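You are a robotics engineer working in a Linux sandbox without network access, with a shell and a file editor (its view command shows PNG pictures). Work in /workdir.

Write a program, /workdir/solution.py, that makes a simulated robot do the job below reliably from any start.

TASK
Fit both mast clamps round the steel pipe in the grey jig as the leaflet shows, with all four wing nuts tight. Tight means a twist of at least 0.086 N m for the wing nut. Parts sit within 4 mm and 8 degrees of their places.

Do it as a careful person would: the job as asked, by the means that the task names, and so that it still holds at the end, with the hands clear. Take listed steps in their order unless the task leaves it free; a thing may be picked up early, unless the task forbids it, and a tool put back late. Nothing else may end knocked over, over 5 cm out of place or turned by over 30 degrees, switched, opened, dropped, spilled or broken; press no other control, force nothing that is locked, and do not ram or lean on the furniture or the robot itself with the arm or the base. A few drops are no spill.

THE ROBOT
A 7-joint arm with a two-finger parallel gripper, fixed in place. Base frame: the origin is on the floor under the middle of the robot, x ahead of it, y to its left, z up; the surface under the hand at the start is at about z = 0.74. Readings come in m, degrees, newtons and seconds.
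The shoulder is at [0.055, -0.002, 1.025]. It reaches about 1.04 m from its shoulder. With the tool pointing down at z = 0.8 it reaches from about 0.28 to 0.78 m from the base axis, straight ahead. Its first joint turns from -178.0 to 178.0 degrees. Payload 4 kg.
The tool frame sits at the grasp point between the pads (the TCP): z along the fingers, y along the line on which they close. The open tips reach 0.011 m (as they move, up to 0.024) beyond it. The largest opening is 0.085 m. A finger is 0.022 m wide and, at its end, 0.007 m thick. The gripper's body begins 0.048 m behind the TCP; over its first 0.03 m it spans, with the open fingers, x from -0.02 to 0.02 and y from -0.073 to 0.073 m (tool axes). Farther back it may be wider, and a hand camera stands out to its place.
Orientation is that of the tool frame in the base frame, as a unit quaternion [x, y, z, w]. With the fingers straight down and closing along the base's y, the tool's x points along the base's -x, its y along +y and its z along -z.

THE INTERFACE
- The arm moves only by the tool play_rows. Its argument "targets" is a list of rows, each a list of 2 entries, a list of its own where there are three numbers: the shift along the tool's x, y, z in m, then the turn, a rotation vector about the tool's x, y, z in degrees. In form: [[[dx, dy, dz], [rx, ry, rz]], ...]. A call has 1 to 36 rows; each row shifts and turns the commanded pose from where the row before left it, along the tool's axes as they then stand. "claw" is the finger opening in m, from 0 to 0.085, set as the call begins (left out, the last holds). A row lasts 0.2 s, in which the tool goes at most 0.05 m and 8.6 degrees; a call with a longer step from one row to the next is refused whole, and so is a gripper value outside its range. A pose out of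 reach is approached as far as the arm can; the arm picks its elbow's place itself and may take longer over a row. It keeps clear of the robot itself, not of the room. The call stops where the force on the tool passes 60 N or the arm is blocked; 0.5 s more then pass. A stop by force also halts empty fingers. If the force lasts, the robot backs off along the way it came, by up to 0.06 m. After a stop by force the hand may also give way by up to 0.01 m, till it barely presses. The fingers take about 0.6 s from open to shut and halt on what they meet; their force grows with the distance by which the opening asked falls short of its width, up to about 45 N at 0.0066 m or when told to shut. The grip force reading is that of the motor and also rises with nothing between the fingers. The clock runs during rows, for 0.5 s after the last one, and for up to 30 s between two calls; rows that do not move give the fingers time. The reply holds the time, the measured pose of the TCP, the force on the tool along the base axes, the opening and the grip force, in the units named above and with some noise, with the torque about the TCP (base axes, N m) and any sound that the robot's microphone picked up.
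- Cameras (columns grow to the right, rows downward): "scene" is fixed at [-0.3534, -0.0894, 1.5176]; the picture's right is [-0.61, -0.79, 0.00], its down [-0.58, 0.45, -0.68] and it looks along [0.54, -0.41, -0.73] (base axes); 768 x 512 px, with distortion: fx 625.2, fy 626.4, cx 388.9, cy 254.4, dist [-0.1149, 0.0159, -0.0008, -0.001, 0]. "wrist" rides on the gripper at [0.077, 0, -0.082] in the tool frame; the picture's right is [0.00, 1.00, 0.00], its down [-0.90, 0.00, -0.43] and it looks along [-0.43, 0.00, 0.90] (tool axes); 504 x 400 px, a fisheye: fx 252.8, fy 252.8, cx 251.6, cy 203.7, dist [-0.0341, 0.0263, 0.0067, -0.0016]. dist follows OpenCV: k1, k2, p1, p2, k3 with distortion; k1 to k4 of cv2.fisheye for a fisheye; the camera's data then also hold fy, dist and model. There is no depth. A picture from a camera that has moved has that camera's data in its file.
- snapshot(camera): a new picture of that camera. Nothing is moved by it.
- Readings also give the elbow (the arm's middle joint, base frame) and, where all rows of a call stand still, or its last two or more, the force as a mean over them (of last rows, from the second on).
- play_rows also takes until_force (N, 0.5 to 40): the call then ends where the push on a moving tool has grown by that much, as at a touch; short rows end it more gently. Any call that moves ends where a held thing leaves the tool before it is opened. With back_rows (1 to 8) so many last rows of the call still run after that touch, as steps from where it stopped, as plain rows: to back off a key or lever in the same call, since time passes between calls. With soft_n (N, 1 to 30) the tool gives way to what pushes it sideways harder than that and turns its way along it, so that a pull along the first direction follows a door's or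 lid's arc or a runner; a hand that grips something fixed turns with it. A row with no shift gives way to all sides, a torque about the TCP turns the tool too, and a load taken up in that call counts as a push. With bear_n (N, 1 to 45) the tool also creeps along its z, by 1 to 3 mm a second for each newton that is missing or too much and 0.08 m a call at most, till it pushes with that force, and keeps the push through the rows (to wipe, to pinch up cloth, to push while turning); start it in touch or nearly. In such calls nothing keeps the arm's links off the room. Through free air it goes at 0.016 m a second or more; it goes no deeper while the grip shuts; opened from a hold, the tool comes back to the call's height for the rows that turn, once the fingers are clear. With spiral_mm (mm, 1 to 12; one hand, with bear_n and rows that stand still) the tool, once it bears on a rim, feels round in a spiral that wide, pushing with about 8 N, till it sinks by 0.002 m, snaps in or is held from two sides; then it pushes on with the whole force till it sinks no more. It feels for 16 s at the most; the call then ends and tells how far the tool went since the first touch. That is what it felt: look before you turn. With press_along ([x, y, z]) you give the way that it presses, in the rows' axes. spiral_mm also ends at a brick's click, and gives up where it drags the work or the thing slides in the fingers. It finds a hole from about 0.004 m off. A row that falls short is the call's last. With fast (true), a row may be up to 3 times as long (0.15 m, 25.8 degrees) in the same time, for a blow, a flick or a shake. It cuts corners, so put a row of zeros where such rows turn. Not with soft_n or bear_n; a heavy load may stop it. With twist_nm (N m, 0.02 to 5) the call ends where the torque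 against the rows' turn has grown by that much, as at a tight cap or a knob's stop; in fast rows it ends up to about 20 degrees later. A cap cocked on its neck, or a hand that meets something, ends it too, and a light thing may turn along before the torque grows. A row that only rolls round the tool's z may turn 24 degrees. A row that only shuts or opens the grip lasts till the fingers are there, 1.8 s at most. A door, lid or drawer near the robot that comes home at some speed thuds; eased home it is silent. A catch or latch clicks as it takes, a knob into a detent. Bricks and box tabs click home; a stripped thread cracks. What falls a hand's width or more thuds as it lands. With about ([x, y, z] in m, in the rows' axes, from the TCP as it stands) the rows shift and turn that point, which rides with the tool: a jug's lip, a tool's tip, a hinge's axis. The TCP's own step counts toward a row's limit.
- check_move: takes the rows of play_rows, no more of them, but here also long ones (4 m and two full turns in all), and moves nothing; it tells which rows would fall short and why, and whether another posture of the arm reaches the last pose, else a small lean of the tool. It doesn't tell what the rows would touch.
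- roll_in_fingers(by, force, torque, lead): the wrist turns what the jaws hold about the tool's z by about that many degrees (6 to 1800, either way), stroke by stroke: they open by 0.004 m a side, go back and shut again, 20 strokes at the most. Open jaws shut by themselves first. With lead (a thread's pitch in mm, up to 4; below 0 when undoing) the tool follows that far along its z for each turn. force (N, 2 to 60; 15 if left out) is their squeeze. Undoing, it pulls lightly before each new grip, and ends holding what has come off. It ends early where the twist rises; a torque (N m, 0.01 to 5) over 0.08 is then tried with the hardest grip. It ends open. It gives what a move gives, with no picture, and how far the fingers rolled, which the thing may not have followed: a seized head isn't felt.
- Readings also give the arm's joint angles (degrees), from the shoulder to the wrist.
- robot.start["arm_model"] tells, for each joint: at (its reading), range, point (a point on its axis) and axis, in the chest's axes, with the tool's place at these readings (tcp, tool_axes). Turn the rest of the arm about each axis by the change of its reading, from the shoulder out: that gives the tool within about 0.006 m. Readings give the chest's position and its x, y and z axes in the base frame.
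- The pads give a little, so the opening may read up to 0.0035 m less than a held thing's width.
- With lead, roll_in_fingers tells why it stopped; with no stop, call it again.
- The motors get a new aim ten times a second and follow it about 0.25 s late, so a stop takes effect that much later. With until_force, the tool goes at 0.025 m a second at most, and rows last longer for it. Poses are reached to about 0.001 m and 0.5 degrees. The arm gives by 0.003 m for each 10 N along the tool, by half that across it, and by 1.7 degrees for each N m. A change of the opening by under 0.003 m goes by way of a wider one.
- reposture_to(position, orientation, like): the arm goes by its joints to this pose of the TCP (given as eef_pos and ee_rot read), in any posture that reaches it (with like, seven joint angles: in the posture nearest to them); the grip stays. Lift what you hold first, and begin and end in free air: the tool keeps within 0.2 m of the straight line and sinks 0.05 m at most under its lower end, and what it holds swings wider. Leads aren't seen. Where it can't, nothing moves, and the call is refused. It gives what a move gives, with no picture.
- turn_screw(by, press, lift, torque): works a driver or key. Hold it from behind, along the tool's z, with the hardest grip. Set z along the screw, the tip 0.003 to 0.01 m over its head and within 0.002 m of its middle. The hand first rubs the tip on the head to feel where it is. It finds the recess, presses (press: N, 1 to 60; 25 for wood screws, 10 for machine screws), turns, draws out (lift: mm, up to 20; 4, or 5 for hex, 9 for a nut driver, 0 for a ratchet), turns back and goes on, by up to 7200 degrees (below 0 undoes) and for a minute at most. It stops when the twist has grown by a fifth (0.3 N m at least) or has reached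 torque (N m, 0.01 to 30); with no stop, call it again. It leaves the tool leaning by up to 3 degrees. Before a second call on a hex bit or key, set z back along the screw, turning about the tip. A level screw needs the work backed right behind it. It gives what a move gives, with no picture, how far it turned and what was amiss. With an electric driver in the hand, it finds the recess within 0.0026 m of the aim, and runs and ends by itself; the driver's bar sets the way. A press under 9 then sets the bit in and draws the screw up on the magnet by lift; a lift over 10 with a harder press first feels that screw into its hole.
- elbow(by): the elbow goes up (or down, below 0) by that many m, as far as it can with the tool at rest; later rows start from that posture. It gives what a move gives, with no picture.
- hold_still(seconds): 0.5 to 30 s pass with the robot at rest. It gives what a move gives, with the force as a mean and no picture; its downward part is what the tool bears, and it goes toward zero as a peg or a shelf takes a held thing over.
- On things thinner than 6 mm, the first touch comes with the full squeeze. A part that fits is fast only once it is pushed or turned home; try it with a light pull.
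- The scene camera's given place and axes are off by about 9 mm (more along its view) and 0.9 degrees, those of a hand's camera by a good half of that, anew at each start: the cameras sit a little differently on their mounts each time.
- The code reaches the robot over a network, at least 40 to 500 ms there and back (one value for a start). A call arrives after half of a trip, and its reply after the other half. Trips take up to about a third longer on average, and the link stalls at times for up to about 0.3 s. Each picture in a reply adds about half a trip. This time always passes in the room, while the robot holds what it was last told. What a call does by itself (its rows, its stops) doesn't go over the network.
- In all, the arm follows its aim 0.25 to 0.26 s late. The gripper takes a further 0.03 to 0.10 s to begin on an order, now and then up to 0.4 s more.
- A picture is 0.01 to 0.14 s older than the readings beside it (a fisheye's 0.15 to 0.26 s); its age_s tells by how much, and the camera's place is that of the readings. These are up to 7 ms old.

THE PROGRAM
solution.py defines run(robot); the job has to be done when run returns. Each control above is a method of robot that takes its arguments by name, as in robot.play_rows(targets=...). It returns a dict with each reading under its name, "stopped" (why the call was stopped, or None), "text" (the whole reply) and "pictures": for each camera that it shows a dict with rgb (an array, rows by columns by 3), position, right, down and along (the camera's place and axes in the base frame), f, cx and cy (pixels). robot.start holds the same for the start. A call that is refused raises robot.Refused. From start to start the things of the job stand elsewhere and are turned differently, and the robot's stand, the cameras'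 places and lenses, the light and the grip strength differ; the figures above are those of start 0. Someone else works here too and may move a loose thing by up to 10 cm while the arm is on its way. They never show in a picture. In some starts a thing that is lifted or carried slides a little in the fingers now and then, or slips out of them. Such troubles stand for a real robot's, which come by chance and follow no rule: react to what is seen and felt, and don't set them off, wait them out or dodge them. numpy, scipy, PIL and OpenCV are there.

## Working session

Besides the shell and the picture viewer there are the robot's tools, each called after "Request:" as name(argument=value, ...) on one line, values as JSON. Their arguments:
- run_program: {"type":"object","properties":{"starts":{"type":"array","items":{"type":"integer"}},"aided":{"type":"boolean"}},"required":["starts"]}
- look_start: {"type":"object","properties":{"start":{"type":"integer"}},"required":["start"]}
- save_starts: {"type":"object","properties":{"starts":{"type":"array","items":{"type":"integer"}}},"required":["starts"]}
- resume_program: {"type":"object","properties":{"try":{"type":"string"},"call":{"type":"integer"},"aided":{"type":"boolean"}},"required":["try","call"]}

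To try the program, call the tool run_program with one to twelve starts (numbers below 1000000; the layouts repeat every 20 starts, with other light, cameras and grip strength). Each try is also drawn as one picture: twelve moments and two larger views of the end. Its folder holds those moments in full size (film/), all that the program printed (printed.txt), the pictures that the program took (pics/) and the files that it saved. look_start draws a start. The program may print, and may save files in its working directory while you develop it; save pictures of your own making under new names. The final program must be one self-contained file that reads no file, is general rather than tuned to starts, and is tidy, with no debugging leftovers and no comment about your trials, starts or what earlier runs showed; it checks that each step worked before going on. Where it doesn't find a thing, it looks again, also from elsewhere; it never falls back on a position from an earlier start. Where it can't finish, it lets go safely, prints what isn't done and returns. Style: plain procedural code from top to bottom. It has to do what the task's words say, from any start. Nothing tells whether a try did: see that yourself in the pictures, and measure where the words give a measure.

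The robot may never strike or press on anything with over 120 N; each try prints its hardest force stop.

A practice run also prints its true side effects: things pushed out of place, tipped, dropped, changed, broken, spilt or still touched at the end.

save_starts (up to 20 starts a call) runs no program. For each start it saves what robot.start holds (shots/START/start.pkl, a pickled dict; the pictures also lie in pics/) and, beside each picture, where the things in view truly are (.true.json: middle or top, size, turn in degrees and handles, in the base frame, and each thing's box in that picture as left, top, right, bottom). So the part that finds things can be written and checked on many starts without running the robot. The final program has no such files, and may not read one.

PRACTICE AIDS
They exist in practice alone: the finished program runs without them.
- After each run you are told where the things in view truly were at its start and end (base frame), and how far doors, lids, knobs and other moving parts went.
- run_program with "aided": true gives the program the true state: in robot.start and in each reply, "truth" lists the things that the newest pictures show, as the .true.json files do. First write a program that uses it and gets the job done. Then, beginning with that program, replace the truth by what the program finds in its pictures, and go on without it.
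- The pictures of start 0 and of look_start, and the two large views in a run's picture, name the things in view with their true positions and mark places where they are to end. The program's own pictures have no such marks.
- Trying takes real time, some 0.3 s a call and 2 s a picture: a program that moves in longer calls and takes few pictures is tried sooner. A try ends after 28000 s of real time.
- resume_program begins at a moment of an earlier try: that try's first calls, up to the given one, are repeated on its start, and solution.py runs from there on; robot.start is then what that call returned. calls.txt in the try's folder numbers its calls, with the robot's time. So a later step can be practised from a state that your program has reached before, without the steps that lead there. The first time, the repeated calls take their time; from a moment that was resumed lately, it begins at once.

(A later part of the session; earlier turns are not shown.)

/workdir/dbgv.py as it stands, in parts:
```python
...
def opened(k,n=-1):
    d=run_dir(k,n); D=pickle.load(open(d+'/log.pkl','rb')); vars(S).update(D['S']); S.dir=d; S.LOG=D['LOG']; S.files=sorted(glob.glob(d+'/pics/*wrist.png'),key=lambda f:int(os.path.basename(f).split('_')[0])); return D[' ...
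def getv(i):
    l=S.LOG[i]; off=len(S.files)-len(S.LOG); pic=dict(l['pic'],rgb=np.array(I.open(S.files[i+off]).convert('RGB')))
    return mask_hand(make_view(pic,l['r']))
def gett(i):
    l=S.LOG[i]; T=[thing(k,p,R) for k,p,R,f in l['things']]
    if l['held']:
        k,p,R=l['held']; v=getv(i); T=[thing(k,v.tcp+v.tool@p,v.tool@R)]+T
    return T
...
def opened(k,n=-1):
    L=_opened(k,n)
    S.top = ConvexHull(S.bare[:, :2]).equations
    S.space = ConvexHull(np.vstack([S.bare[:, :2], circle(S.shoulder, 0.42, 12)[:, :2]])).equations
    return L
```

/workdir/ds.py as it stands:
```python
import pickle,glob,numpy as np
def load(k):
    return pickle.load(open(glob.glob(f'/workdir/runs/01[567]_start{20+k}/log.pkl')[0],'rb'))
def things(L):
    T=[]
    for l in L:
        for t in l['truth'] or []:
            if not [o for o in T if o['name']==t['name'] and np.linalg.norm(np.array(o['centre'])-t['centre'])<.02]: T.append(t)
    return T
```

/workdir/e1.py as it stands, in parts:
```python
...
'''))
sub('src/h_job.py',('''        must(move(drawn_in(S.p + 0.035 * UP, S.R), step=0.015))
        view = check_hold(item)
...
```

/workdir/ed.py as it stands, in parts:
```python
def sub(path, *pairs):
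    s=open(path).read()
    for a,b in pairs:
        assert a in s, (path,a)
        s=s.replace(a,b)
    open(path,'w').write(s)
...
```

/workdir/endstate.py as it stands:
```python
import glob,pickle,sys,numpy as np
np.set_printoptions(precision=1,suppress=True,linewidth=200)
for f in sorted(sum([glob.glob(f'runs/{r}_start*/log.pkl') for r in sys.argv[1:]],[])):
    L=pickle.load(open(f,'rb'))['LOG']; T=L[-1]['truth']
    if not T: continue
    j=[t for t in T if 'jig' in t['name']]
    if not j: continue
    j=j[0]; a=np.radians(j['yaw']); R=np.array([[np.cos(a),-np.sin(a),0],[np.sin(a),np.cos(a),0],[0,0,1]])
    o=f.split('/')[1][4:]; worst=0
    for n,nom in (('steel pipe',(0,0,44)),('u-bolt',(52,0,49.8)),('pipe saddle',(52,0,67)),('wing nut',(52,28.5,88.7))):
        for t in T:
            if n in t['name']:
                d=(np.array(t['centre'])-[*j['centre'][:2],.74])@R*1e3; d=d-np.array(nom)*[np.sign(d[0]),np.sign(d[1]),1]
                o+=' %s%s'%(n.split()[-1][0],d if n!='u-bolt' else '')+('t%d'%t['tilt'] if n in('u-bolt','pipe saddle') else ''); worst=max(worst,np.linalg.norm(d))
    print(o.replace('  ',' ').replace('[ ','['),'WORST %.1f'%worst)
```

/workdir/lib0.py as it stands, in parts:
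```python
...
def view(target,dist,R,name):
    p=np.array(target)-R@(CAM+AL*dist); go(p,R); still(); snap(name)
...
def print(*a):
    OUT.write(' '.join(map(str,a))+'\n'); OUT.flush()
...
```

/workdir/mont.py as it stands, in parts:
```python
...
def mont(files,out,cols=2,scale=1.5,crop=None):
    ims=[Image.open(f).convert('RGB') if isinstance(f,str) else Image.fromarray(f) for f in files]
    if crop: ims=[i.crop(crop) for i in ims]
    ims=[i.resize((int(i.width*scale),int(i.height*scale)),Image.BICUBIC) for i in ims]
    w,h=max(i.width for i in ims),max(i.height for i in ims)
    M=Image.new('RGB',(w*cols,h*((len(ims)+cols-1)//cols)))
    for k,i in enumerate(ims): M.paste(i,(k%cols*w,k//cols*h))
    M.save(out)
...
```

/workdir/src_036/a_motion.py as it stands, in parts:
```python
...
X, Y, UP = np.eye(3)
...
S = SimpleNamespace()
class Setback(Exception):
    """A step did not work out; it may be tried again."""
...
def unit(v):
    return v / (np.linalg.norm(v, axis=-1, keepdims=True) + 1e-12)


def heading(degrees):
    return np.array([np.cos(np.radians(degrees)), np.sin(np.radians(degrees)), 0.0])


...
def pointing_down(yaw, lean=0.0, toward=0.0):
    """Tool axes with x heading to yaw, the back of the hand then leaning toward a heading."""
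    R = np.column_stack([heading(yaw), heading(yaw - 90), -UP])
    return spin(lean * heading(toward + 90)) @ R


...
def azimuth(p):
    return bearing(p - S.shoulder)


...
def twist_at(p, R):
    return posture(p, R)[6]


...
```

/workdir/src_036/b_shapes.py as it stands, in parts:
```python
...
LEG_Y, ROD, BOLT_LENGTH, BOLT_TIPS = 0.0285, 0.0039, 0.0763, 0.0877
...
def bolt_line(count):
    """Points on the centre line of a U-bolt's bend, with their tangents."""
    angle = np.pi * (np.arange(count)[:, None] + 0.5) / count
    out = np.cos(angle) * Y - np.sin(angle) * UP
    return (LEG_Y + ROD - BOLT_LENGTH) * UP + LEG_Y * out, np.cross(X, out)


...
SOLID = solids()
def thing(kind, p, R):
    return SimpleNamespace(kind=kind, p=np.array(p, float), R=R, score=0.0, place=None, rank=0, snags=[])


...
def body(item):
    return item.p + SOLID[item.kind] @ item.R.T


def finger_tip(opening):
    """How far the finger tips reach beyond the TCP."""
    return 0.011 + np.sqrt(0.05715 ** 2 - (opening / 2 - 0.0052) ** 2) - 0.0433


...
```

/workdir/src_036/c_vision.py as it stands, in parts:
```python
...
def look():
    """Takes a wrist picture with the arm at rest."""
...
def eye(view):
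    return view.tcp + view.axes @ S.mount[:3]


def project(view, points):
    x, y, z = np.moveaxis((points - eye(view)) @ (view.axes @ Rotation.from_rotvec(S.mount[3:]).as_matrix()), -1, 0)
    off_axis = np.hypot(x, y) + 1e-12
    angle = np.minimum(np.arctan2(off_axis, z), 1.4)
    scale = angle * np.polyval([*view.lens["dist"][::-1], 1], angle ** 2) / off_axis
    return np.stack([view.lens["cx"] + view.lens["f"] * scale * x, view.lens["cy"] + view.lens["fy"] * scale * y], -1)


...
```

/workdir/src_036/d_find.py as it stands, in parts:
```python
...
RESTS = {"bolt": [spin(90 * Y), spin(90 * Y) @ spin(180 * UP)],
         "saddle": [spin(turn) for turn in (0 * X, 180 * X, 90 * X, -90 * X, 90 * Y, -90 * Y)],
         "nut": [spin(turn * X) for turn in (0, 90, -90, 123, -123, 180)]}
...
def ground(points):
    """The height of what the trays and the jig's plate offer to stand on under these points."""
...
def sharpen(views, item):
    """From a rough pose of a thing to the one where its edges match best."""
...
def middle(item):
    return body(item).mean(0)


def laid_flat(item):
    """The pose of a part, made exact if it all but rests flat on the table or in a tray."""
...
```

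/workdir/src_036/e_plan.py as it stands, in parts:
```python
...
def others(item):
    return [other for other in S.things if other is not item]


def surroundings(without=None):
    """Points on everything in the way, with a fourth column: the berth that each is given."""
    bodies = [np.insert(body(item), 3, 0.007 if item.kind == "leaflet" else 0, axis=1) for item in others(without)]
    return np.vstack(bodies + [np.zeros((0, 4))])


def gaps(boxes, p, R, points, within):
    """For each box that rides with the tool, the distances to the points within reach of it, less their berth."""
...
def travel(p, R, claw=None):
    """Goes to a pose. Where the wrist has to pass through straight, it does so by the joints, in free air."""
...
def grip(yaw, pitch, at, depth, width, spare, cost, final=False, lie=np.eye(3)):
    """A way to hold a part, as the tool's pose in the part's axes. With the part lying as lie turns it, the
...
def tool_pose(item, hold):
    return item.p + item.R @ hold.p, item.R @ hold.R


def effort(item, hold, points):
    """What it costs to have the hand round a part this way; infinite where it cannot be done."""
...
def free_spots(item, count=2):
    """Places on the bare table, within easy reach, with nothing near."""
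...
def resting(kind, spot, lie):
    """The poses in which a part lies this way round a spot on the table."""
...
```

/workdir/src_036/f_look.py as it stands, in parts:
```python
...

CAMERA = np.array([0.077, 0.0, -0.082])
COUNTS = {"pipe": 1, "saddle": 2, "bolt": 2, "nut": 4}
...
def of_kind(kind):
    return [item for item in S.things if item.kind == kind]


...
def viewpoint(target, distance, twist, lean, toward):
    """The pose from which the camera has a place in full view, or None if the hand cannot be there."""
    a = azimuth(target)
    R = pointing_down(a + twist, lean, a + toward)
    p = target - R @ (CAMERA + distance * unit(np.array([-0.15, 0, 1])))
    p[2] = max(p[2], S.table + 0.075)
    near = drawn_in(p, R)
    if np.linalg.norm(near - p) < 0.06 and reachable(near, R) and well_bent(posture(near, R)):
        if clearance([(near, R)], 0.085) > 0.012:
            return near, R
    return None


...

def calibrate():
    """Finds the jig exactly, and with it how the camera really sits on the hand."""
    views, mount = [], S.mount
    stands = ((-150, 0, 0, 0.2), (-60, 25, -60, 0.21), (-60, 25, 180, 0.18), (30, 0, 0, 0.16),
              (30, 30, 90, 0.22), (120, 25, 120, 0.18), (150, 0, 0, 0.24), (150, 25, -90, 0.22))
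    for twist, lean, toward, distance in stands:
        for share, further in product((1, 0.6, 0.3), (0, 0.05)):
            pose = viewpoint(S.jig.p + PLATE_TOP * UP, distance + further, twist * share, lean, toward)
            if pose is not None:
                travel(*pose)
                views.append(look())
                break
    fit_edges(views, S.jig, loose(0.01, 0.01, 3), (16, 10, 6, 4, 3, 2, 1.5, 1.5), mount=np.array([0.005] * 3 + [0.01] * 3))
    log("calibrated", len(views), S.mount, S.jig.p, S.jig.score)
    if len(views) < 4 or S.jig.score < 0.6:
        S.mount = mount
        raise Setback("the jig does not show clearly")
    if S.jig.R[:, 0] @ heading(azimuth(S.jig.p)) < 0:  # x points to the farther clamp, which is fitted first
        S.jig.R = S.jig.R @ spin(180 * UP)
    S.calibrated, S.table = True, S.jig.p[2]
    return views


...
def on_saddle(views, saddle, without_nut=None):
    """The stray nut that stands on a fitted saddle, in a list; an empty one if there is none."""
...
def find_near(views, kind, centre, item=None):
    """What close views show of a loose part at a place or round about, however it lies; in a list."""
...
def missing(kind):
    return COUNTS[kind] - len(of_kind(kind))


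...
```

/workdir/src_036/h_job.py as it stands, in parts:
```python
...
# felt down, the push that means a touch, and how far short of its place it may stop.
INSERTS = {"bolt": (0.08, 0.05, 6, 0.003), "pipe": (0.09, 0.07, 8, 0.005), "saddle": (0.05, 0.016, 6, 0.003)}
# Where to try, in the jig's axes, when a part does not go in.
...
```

```bash
cd /workdir && ls runs/036_start114/pics | sed -n 25,40p; cat dbgv.py | head -50; cat mont.py | head -30
```

```text
046_wrist.json
046_wrist.png
054_wrist.json
054_wrist.png
057_wrist.json
057_wrist.png
061_wrist.json
061_wrist.png
064_wrist.json
064_wrist.png
068_wrist.json
068_wrist.png
073_wrist.json
073_wrist.png
077_wrist.json
077_wrist.png
from dev import *
import PIL.Image as I
def run_dir(k,n=-1): return sorted(glob.glob(f'/workdir/runs/*_start{k}'))[n]
def opened(k,n=-1):
    d=run_dir(k,n); D=pickle.load(open(d+'/log.pkl','rb')); vars(S).update(D['S']); S.dir=d; S.LOG=D['LOG']; S.files=sorted(glob.glob(d+'/pics/*wrist.png'),key=lambda f:int(os.path.basename(f).split('_')[0])); return D['LOG']
def getv(i):
    l=S.LOG[i]; off=len(S.files)-len(S.LOG); pic=dict(l['pic'],rgb=np.array(I.open(S.files[i+off]).convert('RGB')))
    return mask_hand(make_view(pic,l['r']))
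def gett(i):
    l=S.LOG[i]; T=[thing(k,p,R) for k,p,R,f in l['things']]
    if l['held']:
        k,p,R=l['held']; v=getv(i); T=[thing(k,v.tcp+v.tool@p,v.tool@R)]+T
    return T
_opened=opened
def opened(k,n=-1):
    L=_opened(k,n)
    S.top = ConvexHull(S.bare[:, :2]).equations
    S.space = ConvexHull(np.vstack([S.bare[:, :2], circle(S.shoulder, 0.42, 12)[:, :2]])).equations
    return L
import sys,numpy as np
from PIL import Image
def mont(files,out,cols=2,scale=1.5,crop=None):
    ims=[Image.open(f).convert('RGB') if isinstance(f,str) else Image.fromarray(f) for f in files]
    if crop: ims=[i.crop(crop) for i in ims]
    ims=[i.resize((int(i.width*scale),int(i.height*scale)),Image.BICUBIC) for i in ims]
    w,h=max(i.width for i in ims),max(i.height for i in ims)
    M=Image.new('RGB',(w*cols,h*((len(ims)+cols-1)//cols)))
    for k,i in enumerate(ims): M.paste(i,(k%cols*w,k//cols*h))
    M.save(out)
if __name__=='__main__':
    mont(sys.argv[4:],sys.argv[1],int(sys.argv[2]),float(sys.argv[3]))
```

```bash
cd /workdir && cat dev.py | head -20; cat > t42.py <<'EOF'
from dbgv import *
from mont import mont
L=opened(114)
off=len(S.files)-len(S.LOG)
mont([S.files[i+off] for i in (28,29,34,35)],'m.png',2,1.4)
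EOF
python t42.py
```

```text
import glob,os
_src=''.join(open(f).read() for f in sorted(glob.glob('/workdir/src/[a-z]_*.py')))
exec(compile(_src,'solution_parts','exec'))
from ds import *
from mont import mont
np.set_printoptions(suppress=True,precision=2,linewidth=180)
def note(*a): pass
def keep(*a): pass
def log(*a): pass
def begin(L):
    pic,r=L[0]['pic'],L[0]['r']; S.calibrated=False
    v=make_view(pic,r); S.mount=np.r_[v.axes.T@v.tool@[.077,0,-.082],0,0,0]; learn_arm(pickle.load(open('/workdir/shots/0/start.pkl','rb')))
def mv(l): return mask_hand(make_view(l['pic'],l['r']))
def draw(view,items,scale=3,size=None,edges=None):
    im=cv2.resize(view.lens['rgb'],None,fx=scale,fy=scale,interpolation=cv2.INTER_CUBIC).copy()
    for it in items:
        px=outline(view,it,EDGES[it.kind] if edges is None else edges)[1]
        for q in (px+.5)*scale-.5: cv2.circle(im,tuple(np.round(q).astype(int)),1,(0,255,255),-1)
    if size:
        c=np.round(px.mean(0)*scale).astype(int); im=np.pad(im,((size,size),(size,size),(0,0))); c=np.clip(c,0,[504*scale,400*scale]); im=im[c[1]+size//2:c[1]+size//2+size,c[0]+size//2:c[0]+size//2+size]
```

View /workdir/m.png

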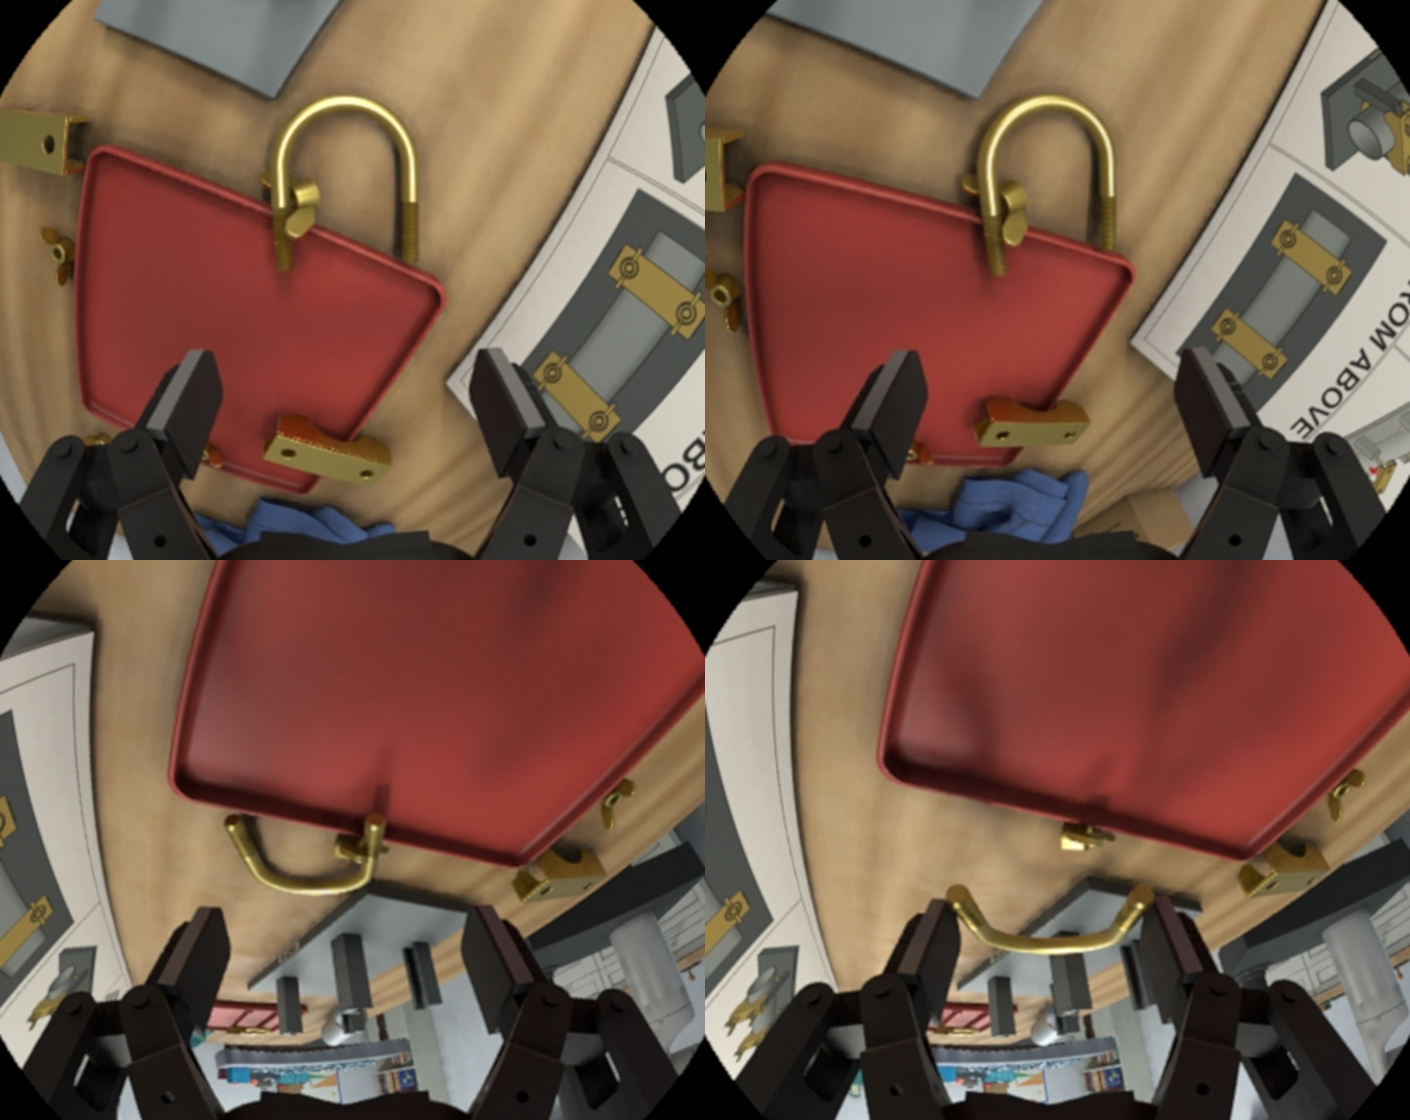

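```bash
cd /workdir && for d in runs/033_* runs/036_*; do grep -v travel $d/out.txt | grep -v perch | grep -B3 -A3 -E "left the tool|slipped" | grep -E "hold|SETBACK|located|##" | cut -c1-110 | sed "s|^|${d#runs/} |"; done
```

```text
036_start110 415 p37 SETBACK a move was stopped: stopped in row 1: the held thing left the tool; the commanded pose is now 
036_start110 420 p37 ## fit_pipe ()
036_start110 429 p39 located pipe [0.6713 0.1148 0.7702] [ 0.01 -0.    1.  ] 0.68 [0.86 0.77] 
036_start111 504 p61 hold saddle 0.0281 0.54 0.91 [ 1.2 -0.3  1.4] [ 0.  -0.4  0. ] 
036_start111 510 p61 SETBACK a move was stopped: stopped in row 15: the held thing left the tool; the commanded pose is now
036_start111 514 p61 ## fit_saddle (-1,)
036_start113 872 p81 hold nut 0.0156 0.47 0.64 [ 1.4  0.  -2.4] [ 0. 12. -0.] 
036_start113 876 p81 SETBACK a move was stopped: stopped in row 13: the held thing left the tool; the commanded pose is now
036_start113 882 p81 ## fit_nut (1, -1)
036_start113 983 p93 hold nut 0.0156 0.61 0.67 [ 1.3  0.1 -0.7] [ 0. 12.  0.] 
036_start113 986 p93 SETBACK a move was stopped: stopped in row 10: the held thing left the tool; the commanded pose is now
036_start113 992 p93 ## fit_nut (1, -1)
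036_start114 179 p25 hold bolt 0.0646 0.8 0.84 [ 0.1  0.1 -0.3] [-0.   0.8 -0. ] 
036_start114 185 p25 SETBACK a move was stopped: stopped in row 16: the held thing left the tool; the commanded pose is now
036_start114 190 p25 ## fit_bolt (1,)
036_start114 198 p27 located bolt [0.5567 0.3675 0.7545] [-0.99 -0.06  0.1 ] 0.68 [0.81 0.82] 
036_start114 207 p29 located bolt [0.5568 0.3681 0.7562] [-0.98 -0.12  0.14] 0.71 [0.87 0.88] 
036_start115 395 p47 hold saddle 0.0281 0.78 0.82 [-0.   0.1  1.3] [ 0.  -0.7  0. ] 
036_start115 397 p47 SETBACK a move was stopped: stopped in row 6: the held thing left the tool; the commanded pose is now 
036_start115 402 p47 ## fit_saddle (1,)
```

```bash
cd /workdir && cat src/test_drop.py src/test_drop2.py; ls runs | grep 034; tail -5 runs/034_start47/out.txt | cut -c1-150; grep -n "" runs/034_start52/out.txt | grep -v travel | head -8 | cut -c1-200; head -20 runs/034_start52/calls.txt | cut -c1-140
```

```text
_follow, _grasp, _begin = follow, grasp, begin
_D = SimpleNamespace(at=None)
def begin(robot):
    _begin(robot)
    _D.rng = np.random.default_rng(int(robot.start["pictures"]["wrist"]["rgb"].sum()))
    _D.left = dict(bolt=0, pipe=0, saddle=0, nut=2); _D.done = []
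    kind = _D.rng.choice(KINDS); _D.left[kind] = 1
def grasp(item, hold, views):
    _grasp(item, hold, views); _D.at = None
    if _D.left[item.kind] > 0 and not item.place and not any(item is t for t in _D.done) and hold.final:
        _D.at = S.reply['time_s'] + _D.rng.uniform(3, 11)
def follow(poses, **options):
    item = S.held
    if item and not item.place and _D.at is not None and not options and len(poses) > 3 and S.reply['time_s'] + 0.2 * len(poses) > _D.at:
        k = int(np.clip((_D.at - S.reply['time_s']) / 0.2, 0, len(poses) - 2))
        _D.at = None; _D.left[item.kind] -= 1; _D.done.append(item)
        stopped = _follow(poses[:k])
        if stopped: return stopped
        at = carried(item)
        _follow(poses[k:k + 2], claw=min(0.085, item.hold.width + 0.014)); _follow([(S.p, S.R)] * 2); _follow([(S.p, S.R)] * 4, claw=item.hold.shut)
        log('DROPPED', item.kind, 'jig frame', ((middle(at) - S.jig.p) @ S.jig.R * 1e3).round())
        return 'the held thing left the tool'
    return _follow(poses, **options)

_takes = takes_thread
_DN = []
def takes_thread(nut, tip, R):
    n = sum(nut is t for t in _DN)
    if not _DN and sum(t.kind == 'nut' and bool(t.place) for t in S.things) > int(S.reply['time_s']) % 4:
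        _DN.append(nut); rng = np.random.default_rng(int(S.reply['time_s'] * 10))
        move(S.p + 0.02 * heading(rng.uniform(0, 360)) * rng.uniform(0.2, 1.5)); at = carried(nut)
        rest(3, claw=0.04); rest(3, claw=nut.hold.shut)
        log('DROPPED nut', ((middle(at) - S.jig.p) @ S.jig.R * 1e3).round())
        raise Setback('the held thing left the tool')
    return _takes(nut, tip, R)
034_start45
034_start46
034_start47
034_start52
034_start62
034_start67
034_start70
034_start78
3772 p402 travel 8 0.03 0.019 top 1.02
3776 p403 search nut []
3776 p403 SETBACK a nut was not found
3813 p403 ## withdraw ()
3814 p403 travel 9 0.03 0.019 top 1.07
1:0 p-1 ## survey ()
13:63 p10 calibrated 7 [-0.0001 -0.0281 -0.112  -0.0098  0.0005  0.0018] [0.4351 0.1914 0.7614] 0.05480955445962308
14:63 p10 SETBACK the jig does not show clearly
15:67 p10 ## survey ()
25:104 p19 SETBACK the jig was not found
26:111 p19 ## survey ()
36:148 p28 SETBACK the jig was not found
37:155 p28 ## survey ()
1 6.5 s play_rows
2 7.2 s play_rows
3 7.3 s snapshot
4 10.2 s reposture_to
5 12.4 s reposture_to
6 15.7 s reposture_to
7 18.1 s play_rows
8 18.9 s play_rows
9 18.9 s snapshot
10 21.4 s play_rows
11 22.2 s play_rows
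12 22.2 s snapshot
13 24.8 s play_rows
14 25.6 s play_rows
15 25.6 s snapshot
16 34.3 s play_rows
17 35.0 s play_rows
18 35.1 s snapshot
19 39.0 s play_rows
20 39.7 s play_rows
```

```bash
cd /workdir && for k in 47 78; do grep -v travel runs/034_start$k/out.txt | grep -v perch | grep -A14 "DROPPED nut" | tail -16 | cut -c1-150; echo; done; python endstate.py 034 2>/dev/null | cut -c1-250 | head -20
```

```text
1114 p101 jig [-0.1 -0.3  0. ] 0.06 0.85 0.85
1120 p101 DROPPED nut [ 50. -19. 127.]
1120 p101 SETBACK the held thing left the tool
1125 p101 ## fit_nut (1, -1)
1135 p103 jig [-0.1 -0.3  0. ] 0.08 0.9 0.9
1135 p103 saddle [-0.9 -1.2 -0.6] [0.006 0.041 0.999] 0.71 vs [ 0.4 -0.5 -0.1] tilt 3
1135 p103 legs [52.8  2.5 88.4] [-0.     0.007  1.   ] 0.59 vs [-0.2  2.2  0.8] tilt 3
1143 p105 on saddle 0.43
1143 p105 odd nut 0 []
1143 p105 SETBACK the nut is not where it was
1152 p105 ## fit_nut (1, -1)
1160 p107 jig [0. 0. 0.] -0.05 0.9 0.9
1160 p107 saddle [-0.7 -1.2 -0.4] [0.002 0.044 0.999] 0.72 vs [ 0.3 -0.4  0.1] tilt 3
1160 p107 legs [52.7  2.5 88.5] [-0.     0.011  1.   ] 0.57 vs [-0.2  2.1  0.9] tilt 3
1168 p109 on saddle 0.39
1177 p111 on saddle 0.3

--
1489 p137 DROPPED nut [-47. -30. 127.]
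1489 p137 SETBACK the held thing left the tool
1494 p137 ## fit_nut (-1, -1)
1503 p139 jig [ 0.1 -0.3  0. ] 0.02 0.92 0.92
1503 p139 saddle [ 0.7  0.6 -0.2] [-0.009 -0.015  1.   ] 0.82 vs [-0.  -0.2 -0.1] tilt 0
1503 p139 legs [-53.3  -0.9  88.4] [0.    0.006 1.   ] 0.69 vs [ 1.3 -0.9  0.6] tilt 1
1509 p141 on saddle 0.43
1509 p141 located nut [ 0.6287 -0.0992  0.7532] [ 0.01 -0.    1.  ] 0.3 [0.7  0.56] vs [-0.4  0.7 -1.3] tilt 22
1519 p143 odd nut 0.46 []
1519 p143 located nut [ 0.6342 -0.0961  0.7673] [-0.1  -0.77 -0.63] 0.22 [0.28 0.64] vs [-1.2  0.3 -2.8] tilt 22
1529 p145 odd nut 0.52 []
1529 p145 located nut [ 0.6343 -0.0964  0.7702] [-0.12 -0.71 -0.7 ] 0.29 [0.37 0.66] vs [-0.6  0.1 -0.4] tilt 22
1529 p145 SETBACK the nut is not where it was
1537 p145 ## fit_nut (-1, -1)
1543 p147 jig [ 0.2 -0.   0. ] 0.01 0.92 0.92

start45 p[-1.3 -0.5 0. ] ut1 ut0 s[-0.3 -1.  0. ]t0 s[-0.5 -0.8 0. ]t1 n[-0.2 -0.8 0.3] n[-0.6 -1. -0.7] n[-0.4 -1.1 0.3] n[0.5 -1.1 0.3] WORST 1.4
start46 p[-1.  0.2 0. ] ut2 ut2 s[0.2 -0.8 0. ]t1 s[-0.4 -0.2 0. ]t1 n[0.4 -1.6 0.3] n[-0.2 -1.1 0.3] n[-0.1 -1.6 -0.7] n[-0.3 -0.9 -0.7] WORST 1.7
start47 p[0. 0. 0.] ut1 ut4 s[0.5 0.6 0. ]t1 s[-0.5 -0.6 0. ]t3 n[-0.2 -2.4 -1.7] n[13.3 17.1 -6.7] n[-0.3 -2.9 1.3] n[-0.1 -0. -0.7] WORST 22.7
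start52 p[-89.7 321.6 -14. ] ut90 ut90 s[184.6 132.2 -55. ]t0 s[358.2 -29.6 -51. ]t0 n[67.9 203.7 -78.7] n[98.4 156.7 -78.7] n[343.3 54.8 -78.7] n[190.3 35. -78.7] WORST 363.0
start62 p[0.9 0.4 0. ] ut1 ut1 s[-0.3 0.1 0. ]t1 s[0.3 -0.1 0. ]t1 n[-0.8 1.2 -0.7] n[0.2 1.4 0.3] n[-0.2 0.8 0.3] n[-0.  0.6 -0.7] WORST 1.6
start67 p[0. 0. 0.] ut2 ut3 s[-0.6 -0.3 0. ]t2 s[-0.5 -0.6 0. ]t3 n[-0.2 -2.4 -1.7] n[-0.2 -1.9 1.3] n[-0.2 -1. -0.7] n[0.7 -1.7 1.3] WORST 2.9
start70 p[0. 0. 0.] ut1 ut1 s[0. 0. 0.]t1 s[0. 1. 0.]t1 n[0.  0.5 -0.7] n[0.  0.5 -0.7] n[0. 0.5 0.3] n[0. 0.5 0.3] WORST 1.0
start78 p[0. 0. 0.] ut1 ut3 s[-0. -1. 0.]t3 s[-0. -0. 0.]t0 n[-0. -2.5 -1.7] n[24.  7.5 -64.7] n[-0. -2.5 1.3] n[1. 0.5 0.3] WORST 69.4
```

```bash
cd /workdir && cat > t42.py <<'EOF'
from dbgv import *
from mont import mont
ims=[]
for k,ids in ((47,(104,105,109)),(78,(141,143,145))):
    L=opened(k)
    off=len(S.files)-len(S.LOG)
    ims+=[S.files[i+off] for i in ids]
mont(ims,'m.png',3,1.6,(90,20,414,320))
EOF
python t42.py
```

```text
(no output)
```

View /workdir/m.png

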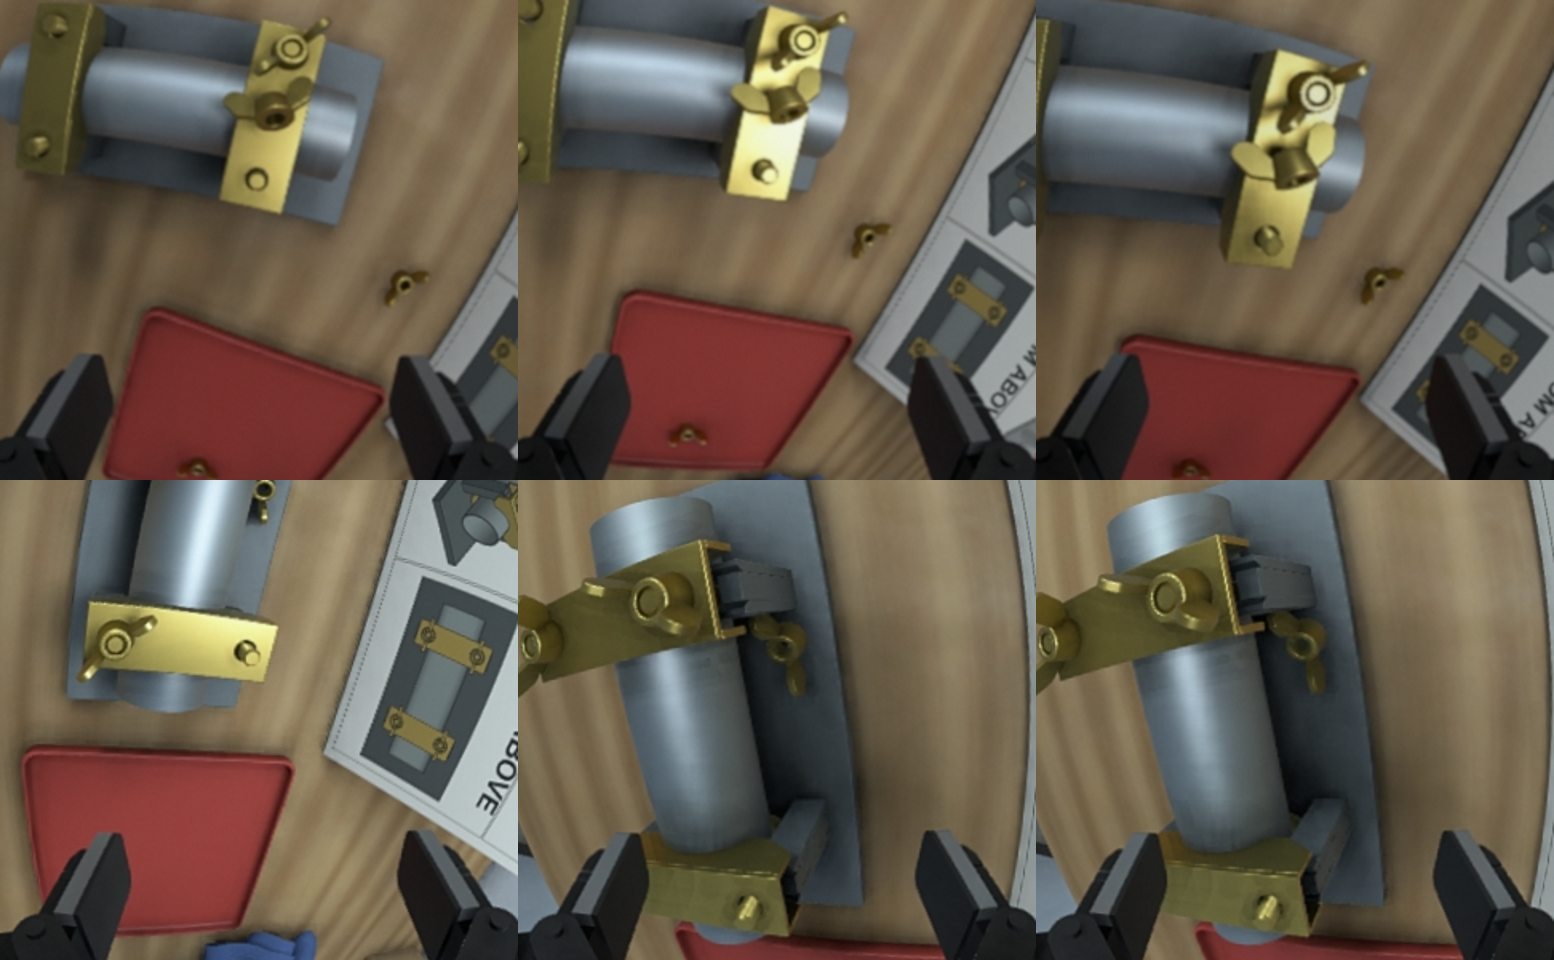

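```bash
cd /workdir && grep -n "def look_at" -A22 src/f_look.py && grep -n "def on_saddle" -A10 src/f_look.py && grep -n "def search" -A42 src/f_look.py && grep -n "def makeshift" -A28 src/e_plan.py
```

```text
45:def look_at(target, distance=0.17, avoid=None):
46-    """A picture of a place from as steeply above as can be. With avoid, from elsewhere than that view."""
47-    options = []
48-    for twist, lean, further in product(range(-120, 121, 30), (0, 10, 20, 30, 40), (0, 0.04, 0.09)):
49-        cost = abs(twist - twist_at(S.p, S.R)) / 100 + lean / 15 + 40 * further
50-        options.append((cost, distance + further, twist, lean, 180))
51-        options += [(cost + 0.3, distance + further, twist, lean, toward) for toward in (110, -110, 0) if lean]
52-    for _, *option in sorted(options):
53-        pose = viewpoint(target, *option)
54-        if pose is None:
55-            continue
56-        sight = unit(target - pose[0] - pose[1] @ CAMERA)
57-        if avoid is None or sight @ unit(target - eye(avoid)) < np.cos(np.radians(19)):
58-            travel(*pose, claw=None if S.held else 0.085)
59-            return look()
60-    raise Setback("no place to look from")
61-
62-
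63-def look_twice(target, distance=0.17):
64-    first = look_at(target, distance)
65-    return [first, look_at(target, distance, first)]
66-
67-
115:def on_saddle(views, saddle, without_nut=None):
116-    """The stray nut that stands on a fitted saddle, in a list; an empty one if there is none."""
117-    views = [without(view, [nut for nut in of_kind("nut") if nut is not without_nut]) for view in views]
118-    trials = [sharpen(views, thing("nut", saddle.p + saddle.R @ [x, y, 0], saddle.R))
119-              for x, y in product(np.arange(-0.036, 0.037, 0.012), (-0.007, 0.007))]
120-    best = max(trials, key=lambda t: t.score)
121-    log("on saddle", round(best.score, 2))
122-    return [best] if best.score > 0.52 else []
123-
124-
125-def find_near(views, kind, centre, item=None):
144:def search(kind):
145-    """Looks everywhere for the parts of a kind that are not accounted for: on the assembly first.
146-    What the last search took for one, and a closer look did not bear out, is passed over."""
147-    S.sought.add(kind)
148-    known = len(S.things)
149-    for saddle in of_kind("saddle") if kind == "nut" else []:
150-        if missing(kind):
151-            S.things += on_saddle(look_twice(saddle.p, 0.15), saddle)
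152-    if missing(kind):
153-        centre = S.jig.p + 0.03 * UP
154-        S.things += [item for item in find_near(look_twice(centre, 0.21), kind, centre) if item.score > 0.55]
155-    for sweep in SWEEPS:
156-        if missing(kind):
157-            found = find(overview(*sweep), kind, missing(kind), besides=lookalikes(kind) + S.doubted, fallen=True)
158-            log("search", kind, [(t.p.round(3), round(t.merit, 2)) for t in found])
159-            S.things += found
160-    S.doubted = [] if missing(kind) else S.doubted + [copy_of(item) for item in S.things[known:]]
161-    for item in S.things[known:]:
162-        item.rank = -1
163-
164-
165-def locate(item):
166-    """Finds a loose part anew from close by. Returns the views that show it. A part that does not show is struck off."""
167-    try:
168-        for _ in range(3):
169-            centre = middle(item)
170-            views = look_twice(centre, 0.2 if item.kind == "pipe" else 0.16)
171-            found = []
172-            if item.kind == "nut" and centre[2] > S.table + SADDLE_TOP:
173-                found = on_saddle(views, min(of_kind("saddle"), key=lambda saddle: np.linalg.norm(saddle.p - centre)), item)
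174-            found = found or find_near(views, item.kind, centre, item)
175-            if not found:
176-                break
177-            item.p, item.R, item.score = found[0].p, found[0].R, found[0].score
178-            scores = [agreement([view], item)[0] for view in views]
179-            log("located", item.kind, item.p, item.R[2].round(2), round(getattr(found[0], 'merit', 0), 2), np.round(scores, 2), versus(item))
180-            if np.linalg.norm(middle(item) - centre) < 0.03 and min(scores) > 0.4:
181-                S.doubted = []
182-                return views
183-        raise Setback(f"the {item.kind} is not where it was")
184-    except Setback:
185-        S.things = others(item)
186-        S.sought.discard(item.kind)
236:def makeshift(item):
237-    """A grip that just pinches a part as it lies, and nothing else, and a place with more room to take it to; or None."""
238-    flat, points = laid_flat(item), surroundings(item)
239-    shape = SOLID[item.kind] @ flat.R.T
240-    centre = shape.mean(0)
241-    deepest = min(0.008, middle(flat)[2] - ground(middle(flat)[None])[0] - 0.0008)
242-    depths = (deepest, 0.002) if deepest > 0.005 else (deepest,)
243-    options = [(np.inf, None)]
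244-    for yaw, pitch, along, depth in product(range(0, 360, 15), (0, 15, -15, 30, -30, 45, -45), (0, 0.006, -0.006), depths):
245-        across = (shape - centre) @ heading(yaw - 90)
246-        width = np.ptp(across)
247-        if width < 0.08:
248-            at = centre + (across.max() + across.min()) / 2 * heading(yaw - 90) + along * heading(yaw)
249-            cost = 60 * width + 300 * abs(along) + 5 * (depth < deepest)
250-            hold = grip(yaw, pitch, at, depth, width, 0.008, cost, lie=flat.R)
251-            hold.shut = 0
252-            between = np.array([[[-0.011, -width / 2, -0.01], [0.011, width / 2, finger_tip(width)]]])
253-            if not len(gaps(between, *tool_pose(flat, hold), points, 0.0005)[0]):
254-                failed = sum(np.linalg.norm(hold.R - snag.R) < 0.6 for snag in item.snags)
255-                options.append((hold.cost + 3 * failed + effort(flat, hold, points), hold))
256-    cost, hold = min(options, key=lambda option: option[0])
257-    poses = [pose for spot in free_spots(item, 1) for pose in resting(item.kind, spot, flat.R)]
258-    log("makeshift", round(cost, 1))
259-    if cost == np.inf or not poses:
260-        return None
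261-    return hold, min(poses, key=lambda pose: effort(pose, hold, points)), False
262-
263-
264-def best_chain(item, goals):
```

```bash
cd /workdir && cat > /tmp/e.py <<'EOF'
from ed import *
between('src/f_look.py','def look_at(','def calibrate', '''def hiding(target, sight, points):
    """How many of these points lie before a place, for a look along sight."""
    before = (target - points) @ sight
    return np.sum((before > 0.02) & (np.linalg.norm(points + before[:, None] * sight - target, axis=1) < 0.012))


def look_at(target, distance, past, avoid=None):
    """A picture of a place from as steeply above as can be, past these things. With avoid, from elsewhere than that view."""
    points = np.vstack([body(item) for item in past] + [target])
    a, options = azimuth(target), []
    for twist, lean in product(range(-120, 121, 30), (0, 10, 20, 30, 40)):
        for toward in (180, 110, -110, 0) if lean else (180,):
            hidden = hiding(target, pointing_down(a + twist, lean, a + toward) @ SIGHT, points)
            cost = abs(twist - twist_at(S.p, S.R)) / 100 + lean / 15 + 0.3 * (toward != 180) + min(4, hidden / 6)
            options += [(cost + 40 * further, distance + further, twist, lean, toward) for further in (0, 0.04, 0.09)]
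    for _, *option in sorted(options):
        pose = viewpoint(target, *option)
        if pose is None:
            continue
        sight = unit(target - pose[0] - pose[1] @ CAMERA)
        if avoid is None or sight @ unit(target - eye(avoid)) < np.cos(np.radians(19)):
            travel(*pose, claw=None if S.held else 0.085)
            return look()
    raise Setback("no place to look from")


def look_twice(target, distance, past=()):
    first = look_at(target, distance, past)
    return [first, look_at(target, distance, past, first)]


''')
sub('src/f_look.py',
 ("p = target - R @ (CAMERA + distance * unit(np.array([-0.15, 0, 1])))","p = target - R @ (CAMERA + distance * SIGHT)"),
 ("CAMERA = np.array([0.077, 0.0, -0.082])","# The camera's place on the tool, and the way from there to the middle of what the fingers leave in view.\nCAMERA, SIGHT = np.array([0.077, 0.0, -0.082]), unit(np.array([-0.15, 0, 1]))"),
 ('''    """The stray nut that stands on a fitted saddle, in a list; an empty one if there is none."""''',
  '''    """The stray nut that stands or lies on a fitted saddle, in a list; an empty one if there is none."""'''),
 ('''    trials = [sharpen(views, thing("nut", saddle.p + saddle.R @ [x, y, 0], saddle.R))
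              for x, y in product(np.arange(-0.036, 0.037, 0.012), (-0.007, 0.007))]
''','''    trials = [sharpen(views, thing("nut", saddle.p + saddle.R @ [x, y, -(SOLID["nut"] @ lie[2]).min()], saddle.R @ lie))
              for x, y, lie in product(np.arange(-0.036, 0.037, 0.012), (-0.007, 0.007), RESTS["nut"])]
'''),
 ('''    if missing(kind):
        centre = S.jig.p + 0.03 * UP
        S.things += [item for item in find_near(look_twice(centre, 0.21), kind, centre) if item.score > 0.55]
''','''    for side in (0, 1, -1) if kind == "nut" else (0,):
        if missing(kind):
            centre = S.jig.p + S.jig.R @ [0, side * 0.028, 0.02]
            views = look_twice(centre, 0.19, S.things) if side else look_twice(centre, 0.21)
            S.things += [item for item in find_near(views, kind, centre) if item.score > 0.55]
'''),
 ('views = look_twice(centre, 0.2 if item.kind == "pipe" else 0.16)','views = look_twice(centre, 0.2 if item.kind == "pipe" else 0.16, others(item))'),
)
between('src/e_plan.py','def makeshift(','def best_chain','''def pinches(item):
    """Ways to pinch a part as it lies: across the whole of it, or across a short piece of a U-bolt's rod."""
    shape = SOLID[item.kind] @ item.R.T
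    pieces = [(shape, 0.08, (0, 0.006, -0.006))]
    if item.kind == "bolt":
        marks = [side * LEG_Y * Y - depth * UP for side, depth in product((1, -1), (0.012, 0.035))]
        pieces += [(shape[np.linalg.norm(SOLID["bolt"] - mark, axis=1) < 0.012], 0.0135, (0,))
                   for mark in marks + list(bolt_line(3)[0])]
    for piece, widest, slides in pieces:
        centre = piece.mean(0)
        deepest = min(0.008, item.p[2] + centre[2] - ground(item.p + centre[None])[0] - 0.0008)
        for yaw, along, depth in product(range(0, 360, 15), slides, (deepest, 0.002) if deepest > 0.005 else (deepest,)):
            across = (piece - centre) @ heading(yaw - 90)
            width = np.ptp(across)
            at = centre + (across.max() + across.min()) / 2 * heading(yaw - 90) + along * heading(yaw)
            cost = 60 * width + 300 * abs(along) + 5 * (depth < deepest) + 8 * (piece is not shape)
            for pitch in (0, 15, -15, 30, -30, 45, -45) if width < widest else ():
                hold = grip(yaw, pitch, at, depth, width, 0.008, cost, lie=item.R)
                hold.shut = 0
                yield hold


def makeshift(item):
    """A grip that just pinches a part, and nothing else, and a place with more room to take it to; or None."""
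    flat, points = laid_flat(item), surroundings(item)
    options = [(np.inf, None)]
    for hold in pinches(flat):
        between = np.array([[[-0.011, -hold.width / 2, -0.01], [0.011, hold.width / 2, finger_tip(hold.width)]]])
        if not len(gaps(between, *tool_pose(flat, hold), points, 0.0005)[0]):
            failed = sum(np.linalg.norm(hold.R - snag.R) < 0.6 for snag in item.snags)
            options.append((hold.cost + 3 * failed + effort(flat, hold, points), hold))
    cost, hold = min(options, key=lambda option: option[0])
    poses = [pose for spot in free_spots(item, 1) for pose in resting(item.kind, spot, flat.R)]
    log("makeshift", round(cost, 1))
    if cost == np.inf or not poses:
        return None
    return hold, min(poses, key=lambda pose: effort(pose, hold, points)), False


''')
sub('src/h_job.py',('"pipe": (0.09, 0.07, 8, 0.005)','"pipe": (0.09, 0.07, 8, 0.01)'))
EOF
PYTHONPATH=. python /tmp/e.py && grep -n "look_at\|look_twice" src/*.py && cat > t43.py <<'EOF'
from dbgv import *
import time
def log(*a): print(*a)
L=opened(114); 
S.things=gett(29); S.jig=[t for t in S.things if t.kind=='jig'][0]; S.mount=L[29]['mount']
b=min([t for t in S.things if t.kind=='bolt'],key=lambda t:np.linalg.norm(t.p-[.5568,.368,.756]))
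V=[getv(28),getv(29)]
f=find_near(V,'bolt',middle(b),b)[0]; b.p,b.R=f.p,f.R
t=time.time(); m=makeshift(b); print(time.time()-t, m and (m[0].width,m[0].cost,tool_pose(b,m[0]),m[1].p))
L=opened(47)
for ids in ((104,105),(108,109),(110,111)):
    S.things=gett(ids[1]); S.mount=L[ids[1]]['mount']; V=[getv(i) for i in ids]
    S.things=[t for t in S.things if t.kind!='nut' or t.p[2]<.78 or L[ids[1]]['things'][[id(x) for x in S.things].index(id(t))][3]]
    sad=min(of_kind('saddle'),key=lambda s:np.linalg.norm(s.p-eye(V[0])))
    t=time.time(); r=on_saddle(V,sad); print(ids,round(time.time()-t),[(x.p,x.R[2],middle(x)) for x in r])
print([t['centre'] for t in L[105]['truth'] if t['name']=='wing nut'])
EOF
python t43.py
```

```text
src/f_look.py:52:def look_at(target, distance, past, avoid=None):
src/f_look.py:72:def look_twice(target, distance, past=()):
src/f_look.py:73:    first = look_at(target, distance, past)
src/f_look.py:74:    return [first, look_at(target, distance, past, first)]
src/f_look.py:160:            S.things += on_saddle(look_twice(saddle.p, 0.15), saddle)
src/f_look.py:164:            views = look_twice(centre, 0.19, S.things) if side else look_twice(centre, 0.21)
src/f_look.py:181:            views = look_twice(centre, 0.2 if item.kind == "pipe" else 0.16, others(item))
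src/f_look.py:218:        views, gain = look_twice(S.jig.p, 0.24), 0.0
src/f_look.py:236:        views = look_twice(item.p, distance)
0.8576629161834717 (np.float64(0.008834473642986717), np.float64(9.030068418579203), (array([0.54, 0.4 , 0.77]), array([[ 0.93, -0.26, -0.25],
       [-0.25, -0.97,  0.07],
       [-0.26,  0.  , -0.97]])), array([ 0.65, -0.02,  0.76]))
(104, 105) 6 [(array([ 0.61, -0.07,  0.83]), array([ 0.06, -0.77, -0.63]), array([ 0.61, -0.07,  0.83]))]
(108, 109) 6 [(array([ 0.61, -0.07,  0.83]), array([ 0.02, -0.82, -0.57]), array([ 0.61, -0.07,  0.83]))]
(110, 111) 6 []
[[0.606, -0.044, 0.827], [0.607, -0.068, 0.825], [0.737, -0.141, 0.75], [0.655, -0.367, 0.754]]
```

```bash
cd /workdir && cat par.sh; cat > t44.py <<'EOF'
import dev,sys,re
from dbgv import *
res=[]
dev.log=lambda *a: res.append(a[1]) if a[0]=='on saddle' else None
for k in map(int,sys.argv[1:]):
    L=opened(k); res.clear()
    ids=[int(m) for m in re.findall(r' p(\d+) saddle \[',open(S.dir+'/out.txt').read())]
    for i in ids[1:]:
        S.things=gett(i); S.mount=L[i]['mount']; V=[getv(i-1),getv(i)]
        sad=min(of_kind('saddle'),key=lambda s:np.linalg.norm(project(V[0],s.p)-[252,150]))
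        on_saddle(V,sad)
    print(k,[float(r) for r in res])
EOF
nproc; for k in 110 111 112 113 114 115 116 117 118 119; do echo $k; done | OMP_NUM_THREADS=1 xargs -P 4 -n 1 python t44.py
```

```text
#!/bin/bash
# usage: par.sh script  -> runs layouts 0..19 on 2 cpus
export OMP_NUM_THREADS=1 OPENBLAS_NUM_THREADS=1
python $1 ${2:-0 1 2 3 4 5 6 7 8 9} > o1.txt 2>&1 &
python $1 ${3:-10 11 12 13 14 15 16 17 18 19} > o2.txt 2>&1; wait; cat o1.txt o2.txt
2
112 [0.41, 0.34, 0.34, 0.37, 0.45, 0.54, 0.55]
111 [0.39, 0.36, 0.39, 0.42, 0.45, 0.54, 0.49]
110 [0.42, 0.35, 0.44, 0.35, 0.39, 0.5, 0.51]
113 [0.41, 0.42, 0.43, 0.52, 0.45, 0.41, 0.46, 0.54, 0.49]
116 [0.42, 0.42, 0.49, 0.44, 0.52, 0.59, 0.63]
115 [0.4, 0.39, 0.41, 0.37, 0.41, 0.59, 0.54]
114 [0.41, 0.43, 0.47, 0.42, 0.5, 0.57, 0.56]
117 [0.45, 0.42, 0.45, 0.38, 0.44, 0.55, 0.54]
119 [0.43, 0.39, 0.47, 0.42, 0.43, 0.52, 0.49]
118 [0.42, 0.43, 0.47, 0.43, 0.49, 0.62, 0.53]
```

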